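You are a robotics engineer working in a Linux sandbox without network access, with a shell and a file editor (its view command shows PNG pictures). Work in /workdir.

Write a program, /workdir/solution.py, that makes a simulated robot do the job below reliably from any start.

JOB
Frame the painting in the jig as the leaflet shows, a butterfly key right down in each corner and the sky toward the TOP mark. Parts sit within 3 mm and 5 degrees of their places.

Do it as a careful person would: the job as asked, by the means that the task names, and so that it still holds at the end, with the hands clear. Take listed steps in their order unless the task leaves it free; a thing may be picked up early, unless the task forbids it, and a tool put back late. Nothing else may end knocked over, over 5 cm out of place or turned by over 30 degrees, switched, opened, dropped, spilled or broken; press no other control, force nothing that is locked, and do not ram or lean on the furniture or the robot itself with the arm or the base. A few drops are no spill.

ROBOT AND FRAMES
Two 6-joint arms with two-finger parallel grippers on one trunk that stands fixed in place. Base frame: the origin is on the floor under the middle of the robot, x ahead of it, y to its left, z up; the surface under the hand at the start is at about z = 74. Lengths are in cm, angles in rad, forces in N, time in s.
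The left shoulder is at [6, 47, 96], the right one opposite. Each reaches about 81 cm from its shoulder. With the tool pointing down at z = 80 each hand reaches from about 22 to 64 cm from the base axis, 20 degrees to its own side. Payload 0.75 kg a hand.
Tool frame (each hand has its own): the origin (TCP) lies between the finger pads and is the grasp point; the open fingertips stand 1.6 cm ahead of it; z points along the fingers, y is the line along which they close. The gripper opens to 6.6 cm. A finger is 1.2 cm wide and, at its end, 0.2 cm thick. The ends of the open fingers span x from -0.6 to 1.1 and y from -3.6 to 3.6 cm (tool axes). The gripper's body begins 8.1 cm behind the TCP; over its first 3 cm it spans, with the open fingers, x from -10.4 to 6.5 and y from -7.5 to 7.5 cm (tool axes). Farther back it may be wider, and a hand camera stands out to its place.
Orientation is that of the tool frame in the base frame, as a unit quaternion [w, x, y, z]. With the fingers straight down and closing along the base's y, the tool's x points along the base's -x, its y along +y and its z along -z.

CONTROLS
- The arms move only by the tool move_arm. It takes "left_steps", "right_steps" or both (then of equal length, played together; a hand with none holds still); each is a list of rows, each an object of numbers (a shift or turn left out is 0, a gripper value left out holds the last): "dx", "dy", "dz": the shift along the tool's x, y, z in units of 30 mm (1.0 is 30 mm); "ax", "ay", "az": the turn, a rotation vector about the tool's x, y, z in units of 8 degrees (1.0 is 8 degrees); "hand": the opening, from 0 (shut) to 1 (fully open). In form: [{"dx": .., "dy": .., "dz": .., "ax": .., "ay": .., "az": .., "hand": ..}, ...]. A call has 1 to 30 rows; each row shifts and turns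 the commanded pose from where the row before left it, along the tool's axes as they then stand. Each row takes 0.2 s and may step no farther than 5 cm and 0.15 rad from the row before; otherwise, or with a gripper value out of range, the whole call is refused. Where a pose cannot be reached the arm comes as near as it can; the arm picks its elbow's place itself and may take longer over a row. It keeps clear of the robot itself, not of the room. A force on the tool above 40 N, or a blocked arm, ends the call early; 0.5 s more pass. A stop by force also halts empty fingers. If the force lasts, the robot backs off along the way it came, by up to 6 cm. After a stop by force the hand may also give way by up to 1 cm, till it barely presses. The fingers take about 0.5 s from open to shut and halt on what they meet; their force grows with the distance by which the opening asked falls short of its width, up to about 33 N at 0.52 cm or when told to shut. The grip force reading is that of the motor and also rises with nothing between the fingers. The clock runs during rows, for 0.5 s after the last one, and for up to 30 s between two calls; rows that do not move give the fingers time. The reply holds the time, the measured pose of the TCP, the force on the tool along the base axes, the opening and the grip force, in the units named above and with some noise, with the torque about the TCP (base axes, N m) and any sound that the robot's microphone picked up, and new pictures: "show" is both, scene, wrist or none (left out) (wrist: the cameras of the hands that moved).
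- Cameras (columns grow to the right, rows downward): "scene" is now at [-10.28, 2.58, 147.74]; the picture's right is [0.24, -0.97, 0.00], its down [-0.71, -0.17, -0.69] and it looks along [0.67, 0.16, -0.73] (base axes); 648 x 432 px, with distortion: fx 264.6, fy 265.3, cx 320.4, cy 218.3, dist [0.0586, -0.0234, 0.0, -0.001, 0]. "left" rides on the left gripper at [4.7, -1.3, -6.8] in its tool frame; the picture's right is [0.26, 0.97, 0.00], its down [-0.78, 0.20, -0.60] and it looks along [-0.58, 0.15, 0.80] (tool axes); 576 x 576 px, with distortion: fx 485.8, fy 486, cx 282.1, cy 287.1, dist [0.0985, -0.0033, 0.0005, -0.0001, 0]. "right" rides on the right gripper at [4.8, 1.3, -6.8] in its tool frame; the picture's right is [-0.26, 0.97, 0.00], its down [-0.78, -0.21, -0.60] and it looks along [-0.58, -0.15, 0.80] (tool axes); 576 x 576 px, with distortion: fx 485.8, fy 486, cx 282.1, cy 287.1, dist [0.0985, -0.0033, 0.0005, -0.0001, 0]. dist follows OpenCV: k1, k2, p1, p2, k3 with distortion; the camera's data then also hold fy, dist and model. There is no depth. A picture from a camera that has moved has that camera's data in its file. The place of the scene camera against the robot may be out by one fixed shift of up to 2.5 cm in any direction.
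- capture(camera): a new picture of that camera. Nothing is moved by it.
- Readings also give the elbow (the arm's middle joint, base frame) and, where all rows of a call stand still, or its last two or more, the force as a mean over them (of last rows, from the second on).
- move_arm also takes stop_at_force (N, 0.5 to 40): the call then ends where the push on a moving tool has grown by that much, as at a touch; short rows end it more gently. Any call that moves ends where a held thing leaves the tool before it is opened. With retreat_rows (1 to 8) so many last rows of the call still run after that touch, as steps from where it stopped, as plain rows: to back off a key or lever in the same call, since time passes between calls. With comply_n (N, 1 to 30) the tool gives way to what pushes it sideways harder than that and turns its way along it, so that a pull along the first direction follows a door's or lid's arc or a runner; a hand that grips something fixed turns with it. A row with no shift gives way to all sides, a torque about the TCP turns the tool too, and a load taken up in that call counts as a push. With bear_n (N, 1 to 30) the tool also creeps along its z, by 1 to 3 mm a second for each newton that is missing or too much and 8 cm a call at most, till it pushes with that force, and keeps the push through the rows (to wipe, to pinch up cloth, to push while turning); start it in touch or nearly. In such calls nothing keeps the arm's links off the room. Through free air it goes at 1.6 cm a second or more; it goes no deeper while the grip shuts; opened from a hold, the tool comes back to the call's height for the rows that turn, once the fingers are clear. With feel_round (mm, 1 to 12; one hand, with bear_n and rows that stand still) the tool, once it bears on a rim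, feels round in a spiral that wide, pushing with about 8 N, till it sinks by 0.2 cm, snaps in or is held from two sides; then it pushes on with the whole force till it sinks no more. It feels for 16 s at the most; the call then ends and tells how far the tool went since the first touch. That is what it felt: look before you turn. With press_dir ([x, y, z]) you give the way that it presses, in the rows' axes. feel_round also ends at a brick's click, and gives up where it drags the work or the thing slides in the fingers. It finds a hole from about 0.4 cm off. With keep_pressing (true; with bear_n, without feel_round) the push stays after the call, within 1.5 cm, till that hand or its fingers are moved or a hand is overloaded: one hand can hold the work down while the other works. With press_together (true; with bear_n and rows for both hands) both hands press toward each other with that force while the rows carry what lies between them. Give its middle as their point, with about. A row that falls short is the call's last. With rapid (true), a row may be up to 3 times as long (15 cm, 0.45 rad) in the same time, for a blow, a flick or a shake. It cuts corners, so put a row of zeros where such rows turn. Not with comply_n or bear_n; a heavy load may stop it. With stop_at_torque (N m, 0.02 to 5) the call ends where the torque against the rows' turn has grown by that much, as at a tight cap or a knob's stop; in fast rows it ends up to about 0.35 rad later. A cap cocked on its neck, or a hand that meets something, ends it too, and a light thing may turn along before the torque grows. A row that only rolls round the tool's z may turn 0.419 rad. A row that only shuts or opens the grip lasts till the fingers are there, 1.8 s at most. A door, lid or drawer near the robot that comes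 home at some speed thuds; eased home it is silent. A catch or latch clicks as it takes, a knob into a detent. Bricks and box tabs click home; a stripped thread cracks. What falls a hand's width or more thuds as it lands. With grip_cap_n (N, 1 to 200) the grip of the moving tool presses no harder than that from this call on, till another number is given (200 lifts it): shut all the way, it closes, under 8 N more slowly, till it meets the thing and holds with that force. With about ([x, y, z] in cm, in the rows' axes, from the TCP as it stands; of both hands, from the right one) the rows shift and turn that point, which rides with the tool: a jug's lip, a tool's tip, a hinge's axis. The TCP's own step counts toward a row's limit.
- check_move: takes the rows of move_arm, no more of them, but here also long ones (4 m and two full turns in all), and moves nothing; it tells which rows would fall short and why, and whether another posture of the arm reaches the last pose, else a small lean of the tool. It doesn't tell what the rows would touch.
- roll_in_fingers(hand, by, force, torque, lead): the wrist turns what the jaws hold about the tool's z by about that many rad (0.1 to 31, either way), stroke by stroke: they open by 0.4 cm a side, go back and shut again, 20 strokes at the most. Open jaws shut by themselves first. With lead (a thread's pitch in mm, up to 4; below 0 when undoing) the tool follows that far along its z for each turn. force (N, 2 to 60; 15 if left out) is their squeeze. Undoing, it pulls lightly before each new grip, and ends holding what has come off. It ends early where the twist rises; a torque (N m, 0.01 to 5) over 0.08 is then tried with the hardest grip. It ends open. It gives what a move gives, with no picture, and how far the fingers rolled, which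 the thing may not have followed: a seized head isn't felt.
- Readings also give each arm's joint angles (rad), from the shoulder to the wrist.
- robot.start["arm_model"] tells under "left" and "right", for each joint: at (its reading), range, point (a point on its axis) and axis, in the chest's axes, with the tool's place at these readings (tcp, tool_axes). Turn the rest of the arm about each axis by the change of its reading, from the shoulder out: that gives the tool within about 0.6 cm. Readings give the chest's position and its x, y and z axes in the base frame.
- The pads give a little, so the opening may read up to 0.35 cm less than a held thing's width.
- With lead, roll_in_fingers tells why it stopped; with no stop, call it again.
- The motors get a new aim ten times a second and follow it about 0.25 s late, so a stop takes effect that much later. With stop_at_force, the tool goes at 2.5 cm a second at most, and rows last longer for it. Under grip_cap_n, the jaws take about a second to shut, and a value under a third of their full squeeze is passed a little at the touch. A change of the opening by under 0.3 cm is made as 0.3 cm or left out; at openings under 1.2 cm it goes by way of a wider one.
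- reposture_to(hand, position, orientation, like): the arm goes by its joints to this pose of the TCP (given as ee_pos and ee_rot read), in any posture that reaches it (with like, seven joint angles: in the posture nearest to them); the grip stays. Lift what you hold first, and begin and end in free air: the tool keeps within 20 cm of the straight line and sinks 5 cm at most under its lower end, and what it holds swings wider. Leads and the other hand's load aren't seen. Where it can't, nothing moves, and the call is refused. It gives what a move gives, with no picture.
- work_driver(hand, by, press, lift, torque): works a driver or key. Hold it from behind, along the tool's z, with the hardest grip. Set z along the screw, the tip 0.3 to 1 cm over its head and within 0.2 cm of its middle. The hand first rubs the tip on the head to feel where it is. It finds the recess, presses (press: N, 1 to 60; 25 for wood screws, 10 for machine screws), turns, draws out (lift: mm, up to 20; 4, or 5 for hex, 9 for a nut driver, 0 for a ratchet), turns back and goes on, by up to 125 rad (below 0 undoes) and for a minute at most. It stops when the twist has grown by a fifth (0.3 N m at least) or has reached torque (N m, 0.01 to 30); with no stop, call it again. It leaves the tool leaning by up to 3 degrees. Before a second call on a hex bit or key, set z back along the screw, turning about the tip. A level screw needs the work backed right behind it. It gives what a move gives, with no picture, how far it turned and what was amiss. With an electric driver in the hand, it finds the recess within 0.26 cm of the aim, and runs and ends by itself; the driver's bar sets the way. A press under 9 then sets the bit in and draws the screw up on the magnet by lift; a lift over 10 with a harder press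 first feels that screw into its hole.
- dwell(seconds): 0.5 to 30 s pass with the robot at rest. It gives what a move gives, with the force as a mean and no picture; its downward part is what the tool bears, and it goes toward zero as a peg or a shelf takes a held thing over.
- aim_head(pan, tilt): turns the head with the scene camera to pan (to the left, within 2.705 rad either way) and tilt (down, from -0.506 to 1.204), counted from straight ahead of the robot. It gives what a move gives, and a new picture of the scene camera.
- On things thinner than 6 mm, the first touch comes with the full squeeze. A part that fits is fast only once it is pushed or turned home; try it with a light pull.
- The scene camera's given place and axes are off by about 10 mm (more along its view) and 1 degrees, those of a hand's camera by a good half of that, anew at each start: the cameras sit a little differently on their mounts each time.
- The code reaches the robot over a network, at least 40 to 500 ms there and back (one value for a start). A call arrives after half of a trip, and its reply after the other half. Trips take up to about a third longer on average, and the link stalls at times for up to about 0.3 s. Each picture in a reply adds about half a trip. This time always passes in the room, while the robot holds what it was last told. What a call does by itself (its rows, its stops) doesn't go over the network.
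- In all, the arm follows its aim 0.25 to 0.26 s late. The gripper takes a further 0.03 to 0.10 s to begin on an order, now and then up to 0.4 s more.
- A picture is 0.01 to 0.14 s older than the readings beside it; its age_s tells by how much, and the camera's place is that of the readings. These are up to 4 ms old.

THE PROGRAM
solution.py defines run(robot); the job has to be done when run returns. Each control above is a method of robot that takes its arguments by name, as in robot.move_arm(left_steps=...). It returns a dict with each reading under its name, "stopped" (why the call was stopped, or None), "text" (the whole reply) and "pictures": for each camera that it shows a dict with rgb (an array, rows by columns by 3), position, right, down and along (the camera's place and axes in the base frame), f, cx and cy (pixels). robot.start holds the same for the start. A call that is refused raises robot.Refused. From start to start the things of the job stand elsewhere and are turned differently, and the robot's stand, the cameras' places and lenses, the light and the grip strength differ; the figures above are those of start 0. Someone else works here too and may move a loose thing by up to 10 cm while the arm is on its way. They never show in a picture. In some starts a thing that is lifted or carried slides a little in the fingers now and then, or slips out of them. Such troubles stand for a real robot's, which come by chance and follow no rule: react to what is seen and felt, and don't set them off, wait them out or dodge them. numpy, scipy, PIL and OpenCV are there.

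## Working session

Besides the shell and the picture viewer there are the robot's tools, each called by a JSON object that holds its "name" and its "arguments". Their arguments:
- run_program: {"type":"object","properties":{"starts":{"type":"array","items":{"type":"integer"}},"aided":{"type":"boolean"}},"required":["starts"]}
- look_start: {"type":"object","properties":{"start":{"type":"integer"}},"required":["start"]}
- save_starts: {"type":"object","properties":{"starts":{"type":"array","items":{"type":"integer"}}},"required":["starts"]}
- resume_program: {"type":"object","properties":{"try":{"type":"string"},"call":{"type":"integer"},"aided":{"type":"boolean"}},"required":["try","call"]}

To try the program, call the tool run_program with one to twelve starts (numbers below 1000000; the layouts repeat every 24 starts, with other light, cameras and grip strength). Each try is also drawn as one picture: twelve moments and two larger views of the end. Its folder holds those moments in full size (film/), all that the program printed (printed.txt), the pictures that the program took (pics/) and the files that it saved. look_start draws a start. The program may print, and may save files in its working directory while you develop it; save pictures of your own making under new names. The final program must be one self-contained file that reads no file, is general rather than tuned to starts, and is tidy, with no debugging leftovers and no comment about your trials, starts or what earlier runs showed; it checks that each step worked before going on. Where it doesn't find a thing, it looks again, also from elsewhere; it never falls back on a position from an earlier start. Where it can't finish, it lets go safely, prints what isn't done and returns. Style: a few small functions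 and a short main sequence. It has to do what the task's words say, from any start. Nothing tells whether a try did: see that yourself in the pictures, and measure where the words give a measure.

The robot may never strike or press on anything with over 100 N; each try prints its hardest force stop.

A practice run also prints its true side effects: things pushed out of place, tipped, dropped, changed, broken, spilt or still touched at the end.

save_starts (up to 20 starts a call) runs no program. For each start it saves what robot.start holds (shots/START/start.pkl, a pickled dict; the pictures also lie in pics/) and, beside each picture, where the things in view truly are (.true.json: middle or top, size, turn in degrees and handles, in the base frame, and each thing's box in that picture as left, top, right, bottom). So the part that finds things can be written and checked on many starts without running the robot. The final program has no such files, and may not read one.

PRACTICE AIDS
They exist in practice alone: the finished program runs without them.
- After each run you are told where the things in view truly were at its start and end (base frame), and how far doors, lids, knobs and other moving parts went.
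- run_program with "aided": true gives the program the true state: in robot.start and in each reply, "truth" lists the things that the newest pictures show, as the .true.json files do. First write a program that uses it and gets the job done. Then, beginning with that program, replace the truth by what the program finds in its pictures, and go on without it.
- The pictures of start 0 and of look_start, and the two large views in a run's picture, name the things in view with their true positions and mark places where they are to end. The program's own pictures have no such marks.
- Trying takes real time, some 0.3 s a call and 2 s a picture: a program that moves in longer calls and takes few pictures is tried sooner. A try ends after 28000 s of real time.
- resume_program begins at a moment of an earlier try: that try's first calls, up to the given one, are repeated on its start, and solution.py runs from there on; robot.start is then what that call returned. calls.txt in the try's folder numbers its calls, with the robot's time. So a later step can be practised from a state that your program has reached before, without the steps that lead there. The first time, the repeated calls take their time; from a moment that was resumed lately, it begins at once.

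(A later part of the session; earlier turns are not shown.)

```bash
cd /workdir; cat src/z_main.py src/k_skills.py
```

```text
# ---------------------------------------------------------------- the job

def nearly_home(bench, part, place):
    beside, above = misfit(bench, part, place)
    return part.kind is place.kind and part.doubt <= SEEN and beside < 0.45 and above < (1.25 if part.kind is KEYS else 0.75)


def bring(bench, place):
    """Put a part down at its place, by way of the table if need be. Tells the arm and the part."""
    for part in bench.loose:
        if not part.on_table() and nearly_home(bench, part, place) and not (part.misfits and plan(bench, [part], place)):
            return bench.arms[0], part
    for _ in range(6):
        part, arm, grip, way = next_leg(bench, place)
        pick(bench, arm, part, grip)
        put(bench, arm, way)
        if way.name == place.name:
            return arm, part
    raise Trouble(f"the {place.kind.name} cannot be handed on")


def seat(bench, arm, part, place):
    """See to it that a part sits right at its place, and note it as fitted."""
    if not (seat_key if part.kind is KEYS else seat_flat)(bench, arm, part, place):
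        part.misfits += 1
        if part.misfits < 3 or not nearly_home(bench, part, place):
            raise Trouble(f"the {place.name} does not sit right")
        print(f"The {place.name} may not sit quite right.")
    bench.loose.remove(part)
    bench.fitted[place.name] = part


def review_rails(bench):
    """Seat anew the rails that no key holds yet, for they may have been knocked."""
    keyed = {rail.name for place in PLACES if place.name in bench.fitted for rail in place.rails}
    for place in FRAME:
        if place.name in bench.fitted and place.name not in keyed:
            bench.loose.append(bench.fitted.pop(place.name))
            seat(bench, bench.arms[0], bench.loose[-1], place)


def empty_hands(bench):
    """Leave both hands empty and clear of things. Tells whether a part had to be set aside."""
    holding = False
    for arm in bench.arms:
        if arm.held and arm.slipped:
            bench.lose(let_go(bench, arm))
        elif arm.tool()[2, 3] < TABLE + 6.3:
            rise(arm)
        if arm.held:
            put(bench, arm, set_aside(bench, arm))
            holding = True
    return holding


def fill_next(bench):
    """Clear up after any trouble, then fill the first place that is empty."""
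    if empty_hands(bench):
        review_rails(bench)
    while bench.fallen:
        find_fallen(bench, bench.fallen.pop())
    place = bench.unfilled()[0]
    seat(bench, *bring(bench, place), place)
    bench.setbacks = 0


def withdraw(bench):
    for _ in range(3):
        try:
            empty_hands(bench)
            for arm in bench.arms:
                route(bench, arm, park_pose(arm))
            return
        except Trouble as trouble:
            print("On withdrawing:", trouble)


def run(robot):
    bench, patience, ready = Bench(robot), 24, False
    while bench.unfilled() and patience > 0:
        try:
            if not ready:
                get_bearings(bench)
                ready = True
            fill_next(bench)
        except (Trouble, ValueError) as trouble:
            print(f"At the {bench.unfilled()[0].name}: {trouble}")
            bench.setbacks += 1
            patience -= 9 if isinstance(trouble, DeadEnd) else 1
    withdraw(bench)
    if bench.unfilled():
        print("Not done:", ", ".join(place.name for place in bench.unfilled()))
# ---------------------------------------------------------------- picking and putting

def rise(arm, height=3.0):
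    """Lift the tool straight up, or as nearly so as the arm can."""
    try:
        stops = [arm.joints(shift(z=share * height) @ arm.tool()) for share in (0.5, 1)]
    except Trouble:
        stops = [np.clip(arm.q + height * LIFT, LOWEST + 0.03, HIGHEST - 0.03)]
    arm.follow(stops, 1.0)


def feel_table(arm):
    """Lower the open fingertips lightly onto the table, which tells how high the hand is."""
    tips, start = finger_points(arm.gap), arm.tool()
    heights = carry(start, tips)[:, 2]
    lowest = tips[heights < heights.min() + 0.1].mean(0)
    arm.slide(shift(z=TABLE - 0.9 - heights.min()) @ start, 0.4)
    arm.learn_height(lowest, TABLE - 0.04)
    arm.slide(start)


def loosen(arm):
    """Ease the grip for a moment, so that a key can settle: upright on its floor, or into the socket below it."""
    arm.fingers_to(arm.gap + 0.6)
    arm.fingers_to(0)


def pick(bench, arm, part, grip):
    """Take a part, looking twice on the way down, and lift it."""
    way = (part.spun(grip.skew) @ grip.tool)[:3, :3] @ SIGHT
    glide = Glide(arm, lambda: part.spun(grip.skew) @ grip.tool, way)
    depth = carry(part.pose, part.shape.corners)[:, 2].max() - carry(glide.pose(0), finger_points(0))[:, 2].min()
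    far, near, hover = np.array([6.5, 3.2, min(depth + 0.4, 2.2)]) / -way[2]
    travel(bench, arm, arm.joints(glide.pose(far)), OPEN)
    for stop, gap in ((near, OPEN), (hover, grip.opening)):
        picture, before = observe(bench, arm), part.pose
        if not check_part(bench, arm, picture, part):
            bench.lose(part)
            raise Trouble(f"the {part.kind.name} is not where it was")
        if apart(before, part.pose) > 2 or norm(between(before, part.pose)[3:]) > 15 * DEG:
            raise Trouble(f"the {part.kind.name} has moved")
        glide.to(stop, gap)
    if part.on_table() and (part.kind is KEYS or abs(grip.tool[2, 1]) > 0.2):
        feel_table(arm)
        glide.to(hover)
        check_part(bench, arm, observe(bench, arm), part)
    for attempt in range(5):
        if glide.miss(hover)[0] < 0.12 + 0.02 * attempt:
            break
        glide.to(hover)
    glide.on(hover)
    if glide.miss(0)[1] > 0.15:
        glide.on(0)
    arm.fingers_to(0)
    if part.kind is KEYS:
        loosen(arm)
    if not -0.45 < arm.gap - grip.width < 0.35:
        arm.fingers_to(grip.opening)
        rise(arm)
        raise Trouble(f"the grip on the {part.kind.name} failed")
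    bench.loose.remove(part)
    arm.held = part
    arm.grip = arm.taken = inv(arm.tool()) @ part.spun(grip.skew)
    rise(arm)


def line_up(bench, arm, glide, hover, slack):
    """Bring the held part to the start of its last stretch, until a picture shows it right there."""
    corners = arm.held.shape.corners
    for attempt in range(12):
        glide.to(hover)
        if glide.miss(hover, carry(arm.grip, corners))[0] < 1.5 * slack + 0.01 * attempt:
            observe(bench, arm)
        beside, above = glide.miss(hover, carry(arm.grip, corners))
        if beside < slack + 0.01 * attempt and -0.15 < above < 0.3:
            return
    raise Trouble(f"the {arm.held.kind.name} cannot be lined up")


def put(bench, arm, place):
    """Bring the held part in along its way, watching both it and its place, and let go once it is down."""
    first, last = np.array(place.way)
    observe(bench, arm)
    glide = Glide(arm, lambda: bench.goal(place) @ shift(*last) @ inv(arm.grip),
                  bench.goal(place)[:3, :3] @ (last - first))
    hover, tight = norm(last - first), place.kind is KEYS and bool(place.rails)
    travel(bench, arm, arm.joints(glide.pose(hover + 3.3)))
    observe(bench, arm)
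    glide.to(hover + 1.2)
    observe(bench, arm)
    for attempt in range(6):
        line_up(bench, arm, glide, hover, place.slack)
        if tight and attempt % 2:
            loosen(arm)
            observe(bench, arm)
        else:
            glide.on(hover, (0.1 + place.slack / 2) * (last[2] == 0), 15 * tight)
        if glide.miss(0)[1] < max(0.33 if tight else 0.25, 1.5 * place.slack):
            part = let_go(bench, arm)
            if place.name == "table":
                part.pose = part.shape.resting(part.pose, TABLE)
            return
    raise Trouble(f"the {place.kind.name} does not go in")


def let_go(bench, arm):
    """Open the fingers a little and draw them up. Tells the part that they held."""
    part, = in_hand(arm)
    arm.held = None
    bench.loose.append(part)
    arm.fingers_to(min(arm.gap + 1.1, OPEN))
    rise(arm)
    return part


# ---------------------------------------------------------------- pushing and pressing

def prods(steepness):
    """Orientations of the shut fingers, with the tip at the origin, and what speaks against each."""
    heading, lean, roll = (v.ravel() * DEG for v in np.meshgrid(
        np.arange(0, 360, 15), (0, 8, 16, 24, 30, 36, 42), np.arange(0, 360, 90)))
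    tools = pointing(heading, lean) @ turn(2, roll)
    view = np.arccos(-(tools[:, :3, :3] @ [-0.6, 0, 0.8])[:, 2])
    tools = tools @ shift(*-TIP)
    tools[:, 2, 3] -= over(np.zeros((1, 1)), tools, finger_points(0))
    return tools, steepness * (lean / (30 * DEG)) ** 2 + view / (40 * DEG)


def best_prod(bench, part, spots, tools, costs):
    """The arm and orientation that suit best to bring the fingertips to all of some spots."""
    room, choices = bench.room(without=part), []
    poses = np.array([shift(*point) @ tools for point in spots])
    for arm in bench.arms:
        total = costs + awkwardness(arm, room, poses, 0).max(0)
        total += 0.15 * np.nan_to_num(np.abs(arm.rough_joints(poses[0]) - arm.q).sum(1))
        choices.append((total.min(), arm, tools[total.argmin()]))
    cost, arm, tool = min(choices, key=lambda choice: choice[0])
    if not np.isfinite(cost):
        raise Trouble(f"no hand can get at the {part.kind.name} to push it")
    return arm, tool


def press(bench, part, top, force):
    """Press a point of a part straight down with the shut fingertips. Tells the arm and how low they got."""
    arm, tool = best_prod(bench, part, [top + (0, 0, 4), top + (0, 0, 0.1)], *prods(2))
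    corners = carry(tool, finger_points(0))
    lowest = corners[corners[:, 2] < 0.08].mean(0)
    glide = Glide(arm, lambda: shift(*top - lowest) @ tool, np.array([0, 0, -1.0]))
    travel(bench, arm, arm.joints(glide.pose(4)), 0)
    observe(bench, arm)
    glide.to(1.8)
    for attempt in range(5):
        glide.to(0.5)
        if glide.miss(0.5)[0] < 0.15 + 0.02 * attempt:
            break
    glide.on(0.5, 0.2)
    height = arm.bear(carry(inv(tool), lowest), force)
    rise(arm)
    return arm, height


def tips_of(bench, rail, place):
    """The two tips of a rail, in the frame of its place."""
    return carry(inv(bench.goal(place)) @ rail.pose, [(-HALF, 0, 0), (HALF, 0, 0)])


def can_be_pushed(bench, part, place):
    """Whether a part is a rail that lies too far in, or has its mitres free."""
    mitres_free = place.name in (TOP.name, BOTTOM.name) and not {LEFT.name, RIGHT.name} & set(bench.fitted)
    return part.kind is RAILS and (tips_of(bench, part, place)[:, 1].max() > 0.15 or mitres_free)


def push_rail(bench, rail, place):
    """Slide a rail toward its place with the shut fingertips: on its inner face, or endwise on a mitre."""
    goal, tips = bench.goal(place), tips_of(bench, rail, place)
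    if tips[:, 1].max() > 0.15:
        end = 1 if tips[1, 1] > tips[0, 1] else -1
        face, normal = np.array([1.3 * end, RAIL_FACE, 1.0]), np.array([0, 1, 0])
    else:
        end = np.sign(tips[:, 0].sum())
        face, normal = np.array([6.65 * end, 2.4, 1.0]), np.array([end, 1, 0]) / np.sqrt(2)
    pivot = np.array([-end * HALF, 0, 0])

    def stages():
        """The rail's poses as it swings home about the tip that is nearer to its place."""
        swing = np.r_[carry(goal, pivot) - carry(rail.pose, pivot), 0, 0, wrap(yaw_of(goal) - yaw_of(rail.pose))]
        return [screw(swing * share, carry(rail.pose, pivot)) @ rail.pose for share in np.linspace(0, 1, 5)]

    def touching(pose, tool, clear=0.0):
        blade, outward = carry(tool, finger_points(0)), pose[:3, :3] @ normal
        low = blade[blade[:, 2] < 0.7]
        contact = low[(low @ outward).argmin()] * [1, 1, 0]
        return shift(*carry(pose, face) - contact + clear * outward) @ tool

    tools, costs = prods(0.5)
    spots = [carry(stages()[0], face + normal) + (0, 0, 3), *(carry(pose, face + 0.3 * normal) for pose in stages()[::2])]
    arm, tool = best_prod(bench, rail, spots, tools, costs + 3 * np.abs(tools[:, 2, 0]))
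    travel(bench, arm, arm.joints(shift(z=3) @ touching(rail.pose, tool, 0.5)), 0)
    expect(bench, arm, observe(bench, arm), rail)
    arm.slide(touching(rail.pose, tool, 0.5))
    for pose in stages()[1:]:
        arm.slide(touching(pose, tool), 0.4)
    if normal[0] == 0:
        arm.slide(touching(goal, tool, -0.2), 0.4)
    arm.slide(touching(goal, tool, 0.3))
    rise(arm)
    return arm


def locate(bench, arm, part, place, doubt):
    """Measure how a part lies at its place: from where the hand is, else from farther off."""
    if arm.gap < OPEN - 0.3:
        arm.fingers_to(OPEN)
    picture = observe(bench, arm)
    for distance in (16, 24, None):
        if check_in_jig(bench, picture, part, bench.goal(place)[2, 3], doubt):
            return
        if distance:
            arm, picture = look_at(bench, part.middle(), distance, arm.q)
    bench.lose(part)
    raise Trouble(f"the {part.kind.name} is not where it was put")


def misfit(bench, part, place):
    """How far a part's worst corner is beside its place, and how far above it."""
    goals = [bench.goal(place) @ turn(2, half) for half in (0, np.pi * (part.kind is KEYS))]
    offs = [carry(part.pose, part.shape.corners) - carry(goal, part.shape.corners) for goal in goals]
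    return min((norm(off[:, :2], axis=1).max(), off[:, 2].max()) for off in offs)


def seat_key(bench, arm, key, place):
    """Press a key until the fingertips feel its top as low as it can be, and see that it is there."""
    for force in (18, 26, 33):
        top = carry(bench.goal(place), (0, 0, KEY_HEIGHT))
        arm, height = press(bench, key, top + (0, 0, 0.2), force)
        key.pose = shift(z=max(height - top[2], 0)) @ bench.goal(place)
        if height - top[2] < 0.17:
            break
    locate(bench, arm, key, place, 0.08)
    return -0.35 < height - top[2] < 0.2 and misfit(bench, key, place)[0] < 0.3


def seat_flat(bench, arm, part, place):
    """Push or press a rail or a panel until it is seen to lie flat in its place."""
    pressed, doubt = 0, 0.25
    for _ in range(6):
        locate(bench, arm, part, place, doubt)
        beside, above = misfit(bench, part, place)
        if above < (0.3 if part.kind is RAILS else 0.17):
            part.pose = flattened(part.pose, bench.goal(place)[2, 3])
            if beside < 0.24 or not can_be_pushed(bench, part, place):
                return beside < 0.36
            arm, doubt = push_rail(bench, part, place), 0.5
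            part.pose = bench.goal(place)
        elif beside < 0.45 and pressed < 2:
            pressed += 1
            top = np.array([0, 1.5 * (part.kind is RAILS), part.shape.size[2]])
            arm, height = press(bench, part, carry(part.pose, top), 8 + 6 * pressed)
            if part.shape is PANEL and height < carry(bench.goal(place), top)[2] + 0.05:
                part.pose = bench.goal(place)
                return True
        else:
            break
    return False
```

```bash
cd /workdir; cat src/f_arm.py src/h_bench.py
```

```text
# ---------------------------------------------------------------- the arms

OPEN = 6.6
DROOP = np.array([0, 2.3, 2.7, 8, 7, 0]) * 1e-3       # rad that a joint gives for each N m of weight
STICK = np.array([3.5, 13, 9, 3.8, 3.3, 6.3]) * 1e-3  # rad by which friction holds a joint back
BRISK = np.array([3, 9, 9, 4, 7, 4]) * 1e-3           # rad for each cm at which a joint turns steadily
RUN_UP = 2.5
STIFFNESS = np.array([100, 245, 250, 48, 110, 20])    # N m for each rad
USUAL_WEIGHT = np.array([0, 8.5, 4, 0, 0, 0])
# What the readings miss, by its usual size: each joint's zero, its give under weight, the shoulder's
# place, the tool's place on the wrist, and a part for each joint that passes with the posture.
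ZERO, GIVE, SHOULDER, WRIST, PASSING = slice(6), slice(6, 12), slice(12, 15), slice(15, 21), slice(21, 27)
ERRORS = np.r_[np.full(6, 1.6 * DEG), np.array([0, 0.15, 0.4, 1, 1, 0]) * DEG, 2.5, 2.5, 0.3,
               np.full(3, 0.15), np.full(3, 0.3 * DEG), np.array([0.08, 0.08, 0.1, 0.2, 0.2, 0.2]) * DEG]


class Trouble(Exception):
    """A step did not work out."""


class DeadEnd(Trouble):
    """Trouble that a new try is unlikely to mend."""


class Arm:
    """One arm with its camera. It learns from pictures where its tool truly is."""

    def __init__(self, robot, side):
        self.robot, self.side, self.sign = robot, side, 1 if side == "left" else -1
        self.error, self.doubt = np.zeros(len(ERRORS)), np.diag(ERRORS ** 2)
        reply = robot.dwell(seconds=0.5)
        self.q = self.angles(reply)
        self.read(reply)
        self.aim = self.q - DROOP * weight_torques(self.sign, self.q)
        self.heading = np.zeros(6)
        self.mount = self.given_mount = inv(forward(self.sign, self.q)) @ self.capture().pose
        self.held = self.grip = self.taken = None
        self.slipped = False

    def angles(self, reply):
        """The joint readings, which are coarse, refined by the reading of the tool's pose."""
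        q, pose = np.delete(reply[self.side + "_joint angles"], 2), shift(*reply[self.side + "_ee_pos"])
        pose[:3, :3] = Rotation.from_quat(np.roll(reply[self.side + "_ee_rot"], -1)).as_matrix()
        weights = np.repeat([0.06, 1], 3)
        slopes = jacobian(self.sign, q) * weights[:, None]
        return q + np.linalg.solve(slopes.T @ slopes + np.eye(6),
                                   slopes.T @ (weights * between(forward(self.sign, q), pose)))

    def read(self, reply):
        self.track(self.angles(reply))
        self.gap = reply[self.side + "_finger_gap"]

    def track(self, q):
        keep = np.ones(len(ERRORS))
        keep[PASSING] = np.exp(-norm(q - self.q) / 0.4 - 0.03)
        self.error = self.error * keep
        self.doubt = self.doubt * np.outer(keep, keep) + np.diag((1 - keep ** 2) * ERRORS ** 2)
        self.q = q

    # ---- where the tool truly is

    def tool(self, q=None, error=None):
        q, e = self.q if q is None else q, self.error if error is None else error
        q = q + e[ZERO] + e[PASSING] + e[GIVE] * (weight_torques(self.sign, q) - USUAL_WEIGHT)
        return shift(*e[SHOULDER]) @ forward(self.sign, q) @ screw(e[WRIST])

    def rough_tools(self, q):
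        e = self.error
        return shift(*e[SHOULDER]) @ forward(self.sign, q + e[ZERO]) @ screw(e[WRIST])

    def rough_joints(self, tools):
        e = self.error
        return inverse(self.sign, shift(*-e[SHOULDER]) @ tools @ inv(screw(e[WRIST]))) - e[ZERO]

    def joints(self, tool):
        """The readings at which the tool truly has a pose."""
        q = self.rough_joints(tool) - self.error[PASSING]
        if np.isfinite(q).all():
            q = q - self.error[GIVE] * (weight_torques(self.sign, q) - USUAL_WEIGHT)
        if not within_limits(q):
            raise Trouble(f"the {self.side} hand cannot reach there")
        return q

    def sensitivity(self):
        """The tool's twist about the base origin for each of the errors."""
        tool = self.tool()
        steps = [twist_of(tool, self.tool(error=self.error + 1e-5 * e)) for e in np.eye(len(ERRORS))]
        return np.array(steps).T * 1e5

    def modes(self):
        """Twists by which the tool may be off."""
        slopes, floor = self.sensitivity(), wobble(self.tool(), 0.05, 0.2 * DEG)
        return np.linalg.cholesky(2 * slopes @ self.doubt @ slopes.T + floor.T @ floor).T

    def learn(self, picture, fit, loose=STILL):
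        """Take in a fit to this hand's picture. Along the loose modes the things may be off, not the hand."""
        weight = fit.weight / (1 + fit.count / 25)
        pull = loose @ weight
        weight = weight - pull.T @ np.linalg.solve(pull @ loose.T + np.eye(len(loose)), pull)
        slopes, tool = self.sensitivity(), self.tool()
        gain = self.doubt @ slopes.T @ np.linalg.solve(
            np.eye(6) + weight @ slopes @ self.doubt @ slopes.T, weight)
        self.error = self.error + gain @ twist_of(tool, inv(fit.motion) @ tool)
        self.doubt = self.doubt - gain @ slopes @ self.doubt
        self.doubt = (self.doubt + self.doubt.T) / 2
        picture.pose = self.camera()

    def learn_height(self, point, height):
        """Take in how high a point of the tool truly is."""
        x, y, z = carry(self.tool(), point)
        slopes = np.array([0, 0, 1, y, -x, 0]) @ self.sensitivity()
        gain = self.doubt @ slopes / (slopes @ self.doubt @ slopes + 0.04 ** 2)
        self.error, self.doubt = self.error + gain * (height - z), self.doubt - np.outer(gain, slopes @ self.doubt)

    # ---- moving

    def send(self, aims, gap=None):
        """Command these joint angles, one a row."""
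        poses = forward(self.sign, np.array([self.aim, *aims]))
        rows = []
        for step in inv(poses[:-1]) @ poses[1:]:
            values = np.r_[step[:3, 3] / 3, Rotation.from_matrix(step[:3, :3]).as_rotvec() / (8 * DEG)]
            rows.append(dict(zip(("dx", "dy", "dz", "ax", "ay", "az"), values.tolist())))
        if gap is not None:
            rows[0]["hand"] = float(np.clip(gap / OPEN, 0, 1))
        for first in range(0, len(rows), 30):
            try:
                reply = self.robot.move_arm(**{self.side + "_steps": rows[first:first + 30]}, show="none")
            except self.robot.Refused as refusal:
                raise Trouble(f"a move was refused: {refusal}") from None
            self.read(reply)
            self.aim = aims[first:first + 30][-1]
            self.slipped = bool(self.held) and (self.gap < 0.4 or "left the tool" in reply["text"])
            if self.slipped or reply["stopped"] or "short by" in reply["text"]:
                self.regain()
                raise Trouble(f"the {self.held.kind.name} slipped out" if self.slipped else
                              f"the {self.side} arm was stopped: {reply['stopped'] or 'out of reach'}")

    def regain(self):
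        """Make the commanded pose known again, where the arm stands."""
        self.aim, self.heading = self.q - DROOP * weight_torques(self.sign, self.q), np.zeros(6)
        pose = forward(self.sign, self.aim)
        try:
            self.read(self.robot.reposture_to(
                hand=self.side, position=pose[:3, 3].tolist(), like=np.insert(self.aim, 2, 0).tolist(),
                orientation=np.roll(Rotation.from_matrix(pose[:3, :3]).as_quat(), 1).tolist()))
        except self.robot.Refused:
            pass

    def follow(self, waypoints, stride=4.0, gap=None):
        """Go through joint readings in rows of `stride` cm, leading each joint by its droop and friction."""
        aims, last = [self.aim], self.q
        for q in waypoints:
            self.heading = np.where(np.abs(q - last) > 0.002, np.sign(q - last), self.heading)
            lead = self.heading * STICK - DROOP * weight_torques(self.sign, q)
            aims += spaced(self.sign, aims[-1], last + lead, 4.0)
            aims += spaced(self.sign, aims[-1], q + lead, stride)
            last = q
        self.send(aims[1:] + aims[-1:], gap)

    def slide(self, tool, stride=1.0, gap=None):
        """Take the tool to a pose in a roughly straight line."""
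        start = self.tool()
        twist = between(start, tool)
        count = 1 + int(norm(twist[:3]) / 2)
        self.follow([self.joints(screw(twist * (i + 1) / count, start[:3, 3]) @ start) for i in range(count)],
                    stride, gap)

    def pushing(self, point, force):
        """How far to aim beyond a touch so that a point of the tool presses straight down."""
        return -0.01 * force * jacobian(self.sign, self.q, point)[2] / STIFFNESS

    def bear(self, point, force):
        """Press down with a point of the tool for a moment, and tell how low it got."""
        rest, push = self.aim, self.pushing(point, force)
        self.send([rest + share * push for share in (0.15, 0.3, 0.45, 0.6, 0.8, 1, 1, 1)])
        lowest = carry(self.tool(), point)[2]
        self.send([rest + share * push for share in (0.6, 0.2, 0, 0)])
        return lowest

    def fingers_to(self, gap):
        self.send([self.aim] * 4, gap)

    def capture(self):
        return Picture(self.robot.capture(camera=self.side)["pictures"][self.side])

    def look(self):
        """A picture from this hand."""
        picture = self.capture()
        self.track(inverse(self.sign, picture.pose @ inv(self.given_mount)))
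        picture.pose = self.camera()
        return picture

    def camera(self):
        return self.tool() @ self.mount

    def find_mount(self):
        """Measure how the camera sits on the gripper, from the fingers that it shows."""
        for gaps in ((3.5, OPEN), (2.5, 5, OPEN), (4.2, OPEN)):
            jobs = []
            for gap in gaps:
                self.fingers_to(gap)
                picture = self.look()
                picture.pose = self.mount
                jobs.append((picture, fingers(np.eye(4), self.gap), []))
            fit = align(jobs, wobble(self.mount, 0.55, 0.5 * DEG))
            if fit.score > 0.6:
                break
        self.mount = inv(fit.motion) @ self.mount


class Glide:
    """A straight run of the fingertips to a pose, during which every joint keeps turning its own way.

    Friction then holds each joint back by the same amount every time, and that amount is learnt and led.
    `goal` is a function that gives the tool's pose at the end, by the newest knowledge.
    """

    def __init__(self, arm, goal, way):
        q, spins = arm.joints(goal()), RANDOM.normal(size=(4000, 3)) * 0.5 * DEG
        twists = np.c_[np.tile(way / norm(way), (len(spins), 1)), spins]
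        rates = np.linalg.solve(jacobian(arm.sign, q, TIP), twists.T).T
        costs = 3 * (np.maximum(1 - np.abs(rates) / BRISK, 0) ** 2).sum(1) + norm(spins / DEG, axis=1) ** 2
        best = (costs + 9 * ~within_limits(q - 6 * rates, 0.03)).argmin()
        self.arm, self.goal, self.twist, self.ways = arm, goal, twists[best], np.sign(rates[best])
        self.lead, self.gain = self.ways * STICK, 1.0

    def pose(self, short):
        """The tool's pose so far short of the goal."""
        goal = self.goal()
        return screw(-self.twist * np.repeat([short, min(short, 4.5)], 3), carry(goal, TIP)) @ goal

    def aim_for(self, q):
        return q + self.lead - DROOP * weight_torques(self.arm.sign, q)

    def to(self, short, gap=None):
        """Stop so far short of the goal, after backing off for a run-up if there is no room for one."""
        arm, q = self.arm, self.arm.joints(self.pose(short))
        if ((q - arm.q) * self.ways / BRISK).min() < 0.3:
            back = arm.joints(self.pose(short + RUN_UP))
            arm.follow([back], 1.5)
        else:
            back = arm.q
        aims = spaced(arm.sign, arm.aim, self.aim_for(back), 4.0)
        self.run(aims + spaced(arm.sign, aims[-1], self.aim_for(q), 0.7), gap)
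        self.lead = self.lead + self.gain * (q - arm.q)
        self.gain = max(0.5, 0.85 * self.gain)

    def on(self, short, beyond=0.0, force=0.0):
        """Go on from a stop to the goal, or aim beyond it. With a force, press down on the way."""
        arm = self.arm
        end = self.pose(self.miss(short)[1] / self.twist[2] - beyond)
        step = arm.joints(end) - arm.joints(self.pose(short))
        if force:
            push = arm.pushing(TIP, force)
            self.run([arm.aim + way * step + share * push for way, share in (
                (0.2, 0), (0.4, 0), (0.45, 0.1), (0.45, 0.2), (0.45, 0.35), (0.45, 0.5), (0.45, 0.7),
                (0.45, 1), (0.45, 1), (0.45, 1), (0.7, 0.7), (1, 0.3), (1, 0))])
        else:
            self.run(spaced(arm.sign, arm.aim, arm.aim + step, 0.25))

    def run(self, aims, gap=None):
        self.arm.heading = self.ways
        self.arm.send(aims + aims[-1:] * 2, gap)

    def miss(self, short, points=TIP[None]):
        """How far, at worst, some points of the tool are beside where they should be, and how far above."""
        off = carry(self.arm.tool(), points) - carry(self.pose(short), points)
        above = off[:, 2].mean()
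        off -= above * self.twist[:3] / self.twist[2]
        return norm(off[:, :2], axis=1).max(), above


def twist_of(start, end):
    """The twist about the base origin that takes one pose to another near it."""
    step = between(start, end)
    return np.r_[step[:3] - np.cross(step[3:], start[:3, 3]), step[3:]]


def spaced(sign, start, end, stride):
    """Joint angles from start (left out) to end, close enough to each other for one row."""
    poses = forward(sign, start + np.outer(np.linspace(0, 1, 21), end - start))
    turns = Rotation.from_matrix(poses[:-1, :3, :3].transpose(0, 2, 1) @ poses[1:, :3, :3]).magnitude()
    count = 1 + int(20 * max(norm(np.diff(poses[:, :3, 3], axis=0), axis=1).max() / stride, turns.max() / 0.135))
    return list(start + np.outer(np.arange(1, count + 1) / count, end - start))


# ---------------------------------------------------------------- the job and what is known of it

SEEN, GLIMPSED = 0.35, 1.5  # how far off a loose part may be when a hand camera, or only the head, has seen it

# Where a part goes, in the jig's frame; its offsets from there at the last look and when it is let go;
# how far beside that way it may be; the rails that it rests on.
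Place = namedtuple("Place", "name kind pose way slack rails")


def rail_place(name, quarter):
    along_blocks, between_mitres = [(0, -0.02, 1.05), (0, -0.07, 0)], [(0, -0.36, 2.0), (0, 0.03, 0)]
    return Place(name, RAILS, turn(2, quarter * np.pi / 2) @ shift(y=-HALF),
                 along_blocks if quarter % 2 else between_mitres, 0.13, ())


def key_place(name, angle, *rails):
    pose = turn(2, angle * DEG) @ planar(HALF * np.sqrt(2) - SOCKET_FROM_TIP, 0, SOCKET_FLOOR, np.pi / 2)
    return Place(name, KEYS, pose, [(0, 0, 1.37), (0, 0, 0.55)], 0.08, rails)


def straight_down(place):
    """The same place, reached without any care for what is next to it."""
    return place._replace(way=np.outer((1, 0), place.pose[2, :3]), slack=0.5)


TOP, BOTTOM, LEFT, RIGHT = FRAME = (rail_place("top rail", 1), rail_place("bottom rail", 3),
                                    rail_place("left rail", 2), rail_place("right rail", 0))
PLACES = [*FRAME,
          key_place("top right key", -45, TOP, RIGHT), key_place("top left key", 45, TOP, LEFT),
          key_place("bottom right key", -135, BOTTOM, RIGHT), key_place("bottom left key", 135, BOTTOM, LEFT),
          Place("barn panel", BARNS, shift(0, 3, LEDGE_TOP), [(0, 0, 1.2), (0, 0, 0.1)], 0.13, FRAME),
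          Place("spruce panel", SPRUCES, shift(0, -3, LEDGE_TOP), [(0, -0.03, 1.2), (0, 0.02, 0.65)], 0.13, FRAME)]


class Part:
    """A rail, key or panel. `doubt` is how far off its pose may be."""

    def __init__(self, kind, pose, doubt):
        self.kind, self.shape, self.pose, self.doubt = kind, kind.shape, pose, doubt
        self.misfits = 0  # how often it has been found not to sit right

    def middle(self):
        return carry(self.pose, self.shape.middle)

    def spun(self, angle):
        """Its pose after a turn about the upright through its middle."""
        return screw(np.r_[0, 0, 0, 0, 0, angle], self.middle()) @ self.pose

    def on_table(self):
        return np.allclose(self.pose, self.shape.resting(self.pose, TABLE), atol=1e-3)

    def play(self, doubt, rise=0.0):
        """Twists by which it may lie elsewhere on its floor, or be lifted off it."""
        half = self.shape.size / 2
        turns = 0.6 * np.array([rise, rise, doubt]) / np.maximum(half[[1, 0, 0]], (1.1, 1.1, 2.5))
        return wobble(planar(*self.middle(), yaw_of(self.pose)), [doubt, doubt, rise], turns)


class Bench:
    """The arms, the jig, the parts and what else stands about."""

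    def __init__(self, robot):
        self.robot = robot
        self.arms = [Arm(robot, "left"), Arm(robot, "right")]
        self.jig, self.extent, self.head_fix = None, np.zeros(GRID.shape[:2], bool), np.eye(4)
        self.obstacles = np.full(GRID.shape[:2], TABLE + 16, np.float32)
        self.loose, self.fitted = [], {}
        self.lost_at, self.fallen, self.key_fell, self.setbacks = np.zeros(3), [], False, 0

    def fixed(self):
        return [self.jig, *self.fitted.values()] if self.jig else []

    def bodies(self, without=None):
        return [body for body in self.fixed() + self.loose if body is not without]

    def unfilled(self):
        return [place for place in PLACES if place.name not in self.fitted]

    def missing(self, kind):
        """How many parts of a kind are not accounted for."""
        known = [*self.fitted.values(), *(part for part in self.loose if part.doubt <= SEEN)]
        return sum(place.kind is kind for place in PLACES) - sum(part.kind is kind for part in known)

    def known(self, without=None):
        return [body for body in self.bodies(without) if getattr(body, "doubt", 0) <= SEEN]

    def lose(self, part):
        """Keep of a part only where it last was. If that was not on the table, it may have fallen anyhow."""
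        self.lost_at = part.middle()
        self.loose = [other for other in self.loose if other is not part]
        self.fitted = {name: other for name, other in self.fitted.items() if other is not part}
        if part.on_table():
            self.loose.append(Part(part.kind, part.pose, GLIMPSED))
        else:
            self.fallen.append(part)
            self.key_fell |= part.kind is KEYS

    def goal(self, place):
        """Where a part belongs, given how the jig and the rails under it lie."""
        frames = [self.fitted[rail.name].pose @ inv(rail.pose) for rail in place.rails] or [self.jig.pose]
        return flattened(np.mean(frames, axis=0), self.jig.pose[2, 3]) @ place.pose

    def room(self, without=None):
        """Height maps with a tight, an easy and a wide margin round everything.

        The head overrates low things, so the tight map takes them to be no higher than the parts.
        """
        low = cv2.erode(np.minimum(self.obstacles, TABLE + 2), disc(0.5 / CELL))
        least = np.where(self.extent & (self.obstacles < TABLE + 8), low, self.obstacles)
        return [cv2.dilate(raised(floor, self.bodies(without)), disc(margin / CELL))
                for floor, margin in ((least, 0.25), (self.obstacles, 0.75), (self.obstacles, 2))]


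def overlaps(part, bodies, share=0.1):
    """Whether more than a share of a part, seen from above, lies over one of some bodies."""
    middle = part.shape.middle
    inside = np.concatenate([middle + size * (part.shape.points[::3] - middle) for size in (0.3, 0.6, 0.8)])
    inside = carry(part.pose, inside)
    for body in bodies:
        inside[:, 2] = carry(body.pose, body.shape.solids[0].mean(0))[2]
        if (body.shape.gap(carry(inv(body.pose), inside)) < 0).mean() > share:
            return True
    return False


def clearance(part, bodies):
    """How far a part is from the nearest of some bodies or the table; below zero where it reaches into one."""
    points = carry(part.pose, part.shape.points)
    return min(points[:, 2].min() - TABLE, *(b.shape.gap(carry(inv(b.pose), points)).min() for b in bodies))


def flattened(pose, z):
    return planar(pose[0, 3], pose[1, 3], z, yaw_of(pose))


def apart(a, b):
    return norm(a[:2, 3] - b[:2, 3])


# ---------------------------------------------------------------- looking with a hand

MATCH = 0.42  # least score of a true match


def matches(fit, least=MATCH):
    return fit.score > least and fit.count >= 20


def in_sight(picture, body, border=4):
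    """The share of a body that lies within a picture."""
    return picture.shows(picture.project(carry(body.pose, body.shape.points)), border).mean()


def in_hand(arm):
    if arm.held:
        arm.held.pose = arm.tool() @ arm.grip
    return [arm.held] if arm.held else []


def check_grip(arm, picture):
    """Measure how the held part sits in the fingers: about as it was taken, unless it has slid."""
    tool, best = arm.tool(), None
    job = picture, [Body(arm.held.shape, tool @ arm.taken)], fingers(tool, arm.gap)
    for play, rock in ((1, 2.5 if arm.held.kind is KEYS else 1), (4, 4), (10, 7)):
        modes = wobble(tool @ shift(TIP[0], 0, 1.2), [0.1 * play, 0.06, 0.08 * play],
                       np.array([rock, 1.5 * play, rock]) * DEG)
        fit = align([job], modes)
        if matches(fit, best.score + 0.05 if best else MATCH):
            best, arm.grip = fit, inv(tool) @ fit.motion @ job[1][0].pose
            arm.taken = arm.grip if play > 1 else arm.taken
        if fit.score > 0.65:
            break


def expect(bench, arm, picture, part):
    """Match a part that should lie in the jig, and give it up if a good view shows nothing like it there."""
    fit = align([(picture, [part], bench.bodies(part) + in_hand(arm))], part.play(0.12))
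    if picture.anchored and fit.count > 120 and fit.score < 0.31:
        bench.lose(part)
        raise Trouble(f"a {part.kind.name} in the jig has been shifted")
    return fit


def check_hand(bench, arm, picture):
    """Measure where the hand is from the jig and what is in it, and then how the rails have shifted."""
    fit = align([(picture, bench.fixed(), bench.loose + in_hand(arm))], arm.modes())
    picture.anchored = matches(fit, 0.36) and fit.count >= 40
    if not picture.anchored:
        return
    rails = [part for part in bench.fitted.values() if part.kind is RAILS and in_sight(picture, part) > 0.08]
    arm.learn(picture, fit, wobble(arm.tool(), 0.15, 0.5 * DEG) if rails else STILL)
    for body, play in [(bench.jig, STILL)] * bool(rails) + [(rail, rail.play(0.12)) for rail in rails]:
        fit = align([(picture, [body], bench.bodies(body) + in_hand(arm))], np.r_[arm.modes(), play])
        if matches(fit) and fit.count > 60:
            arm.learn(picture, fit, play)
    for rail in rails:
        fit = expect(bench, arm, picture, rail)
        if matches(fit) and fit.count > 60:
            rail.pose = fit.motion @ rail.pose


def stands_out(picture, body, others):
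    """Whether a picture shows a body in a warmer colour than the table, and no timber round about it."""
    colours = against_table(picture)
    warmth, free = colours[..., 0] - colours[..., 2], picture.clear & ~picture.silhouette(others, 3)
    around = picture.silhouette([body], 12) & ~picture.silhouette([body], 5) & free
    return (np.median(warmth[picture.silhouette([body]) & picture.clear]) > 0.03
            and (warmth[around] > 0.14).sum() <= 0.25 * around.sum())


def pale_on_rails(bench, picture, least=1.6):
    """Mask of the pixels that should show a fitted rail, but are much paler than most of those."""
    rails = picture.silhouette([part for part in bench.fitted.values() if part.kind is RAILS]) & picture.clear
    light = picture.smooth.mean(-1)
    return rails & (light > least * np.median(light[rails])) if rails.any() else rails


def is_socket(bench, picture, key):
    """Whether what looks like a key is only the dark socket of its shape."""
    rails = [part for part in bench.fitted.values() if part.kind is RAILS]
    both = picture.silhouette([key]) & picture.silhouette(rails) & picture.clear
    return both.sum() > 200 and pale_on_rails(bench, picture, 1.3)[both].mean() < 0.25


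def check_in_jig(bench, picture, part, floor, doubt):
    """Measure how a part lies in the jig: flat on its floor, unless the picture clearly tells otherwise."""
    def attempt(guess, rise):
        fit = align([(picture, [guess], bench.bodies(part))], guess.play(doubt, rise))
        return fit, Body(part.shape, fit.motion @ guess.pose)

    fit, found = attempt(Part(part.kind, flattened(part.pose, floor), SEEN), 0)
    other, askew = attempt(part, 0.08 if part.kind is KEYS else 0.3)
    lift = (carry(askew.pose, part.shape.corners) - part.shape.corners)[:, 2].max() - floor
    if other.score > fit.score + 0.05 and (lift > 0.17 or not matches(fit, 0.5)):
        fit, found = other, askew
    if not (picture.anchored and matches(fit)):
        return False
    if part.kind is KEYS and (fit.score < 0.5 or is_socket(bench, picture, found)):
        return False
    part.pose = found.pose
    return True


def name_panel(picture, part):
    """Give a panel the motif and the way up that its colours show."""
    colours, mixes = against_table(picture), RANDOM.dirichlet(np.full(4, 0.5), 300)

    def agreement(kind, pose):
        total = 0
        for colour, weight, outline in kind.patches:
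            pixels = picture.project(carry(pose, mixes @ level(outline, PANEL_HEIGHT)))
            u, v = pixels[picture.shows(pixels)].round().astype(int).T
            total += weight * likeness(colours[v, u], colour).sum()
        return total

    ways = itertools.product((BARNS, SPRUCES), (part.pose, part.pose @ turn(2, np.pi)))
    part.kind, part.pose = max(ways, key=lambda way: agreement(*way))


def is_new_part(bench, picture, part, found, fit, flat):
    """Whether a first match is beyond doubt: it rests on enough edges, takes up free room, and has its colour."""
    if (fit.score - 0.3) * np.sqrt(fit.count) < 2.3:
        return False
    if flat:
        return (not overlaps(found, bench.known(part))
                and (part.kind is not KEYS or fit.score > 0.6 or stands_out(picture, found, bench.bodies(part))))
    return -0.4 < clearance(found, bench.known(part)) < 0.6 and not (part.kind is KEYS and is_socket(bench, picture, found))


OVERTURNED = shift(z=KEY_HEIGHT) @ turn(0, np.pi)


def check_part(bench, arm, picture, part, guesses=None, flat=True):
    """Measure where a loose part lies, starting from some guesses. The table tells the hand's height too."""
    flat, new = flat and part.on_table(), part.doubt > SEEN
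    rise = 0 if flat else 0.25 * part.doubt * np.sqrt(part.shape.size[0])

    def attempt(pose):
        guess = Part(part.kind, pose, part.doubt)
        fit = align([(picture, [guess], bench.bodies(part))], np.r_[arm.modes(), guess.play(part.doubt, rise)])
        return fit, Part(part.kind, fit.motion @ pose, part.doubt)

    fit, found = max(map(attempt, guesses or [part.pose]), key=lambda pair: pair[0].score * (pair[0].count >= 45))
    if part.kind is KEYS and (bench.key_fell or found.pose[2, 2] < 0.9):
        other = attempt(inv(fit.motion) @ found.pose @ OVERTURNED)
        if other[0].score > fit.score + 0.02:
            fit, found = other
    if fit.score < (0.52 if flat and new else 0.47) or fit.count < 45:
        return False
    if new and not is_new_part(bench, picture, part, found, fit, flat):
        return False
    if flat:
        seen, guess = inv(picture.pose) @ found.pose, Part(part.kind, inv(fit.motion) @ found.pose, SEEN)
        arm.learn(picture, fit, guess.play(2 * part.doubt, 0.02))
        found.pose = picture.pose @ seen
    resting = part.shape.resting(found.pose, TABLE)
    lift = np.abs(carry(found.pose - resting, part.shape.corners)[:, 2]).max()
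    part.pose, part.doubt = resting if flat or lift < 0.5 else found.pose, SEEN
    if new and part.shape is PANEL:
        name_panel(picture, part)
    return True


def observe(bench, arm):
    """Take a picture with a hand and learn from it how that hand and its load stand."""
    picture = arm.look()
    if arm.held:
        check_grip(arm, picture)
    picture.blank(fingers(arm.tool(), arm.gap))
    check_hand(bench, arm, picture)
    in_hand(arm)
    return picture
```

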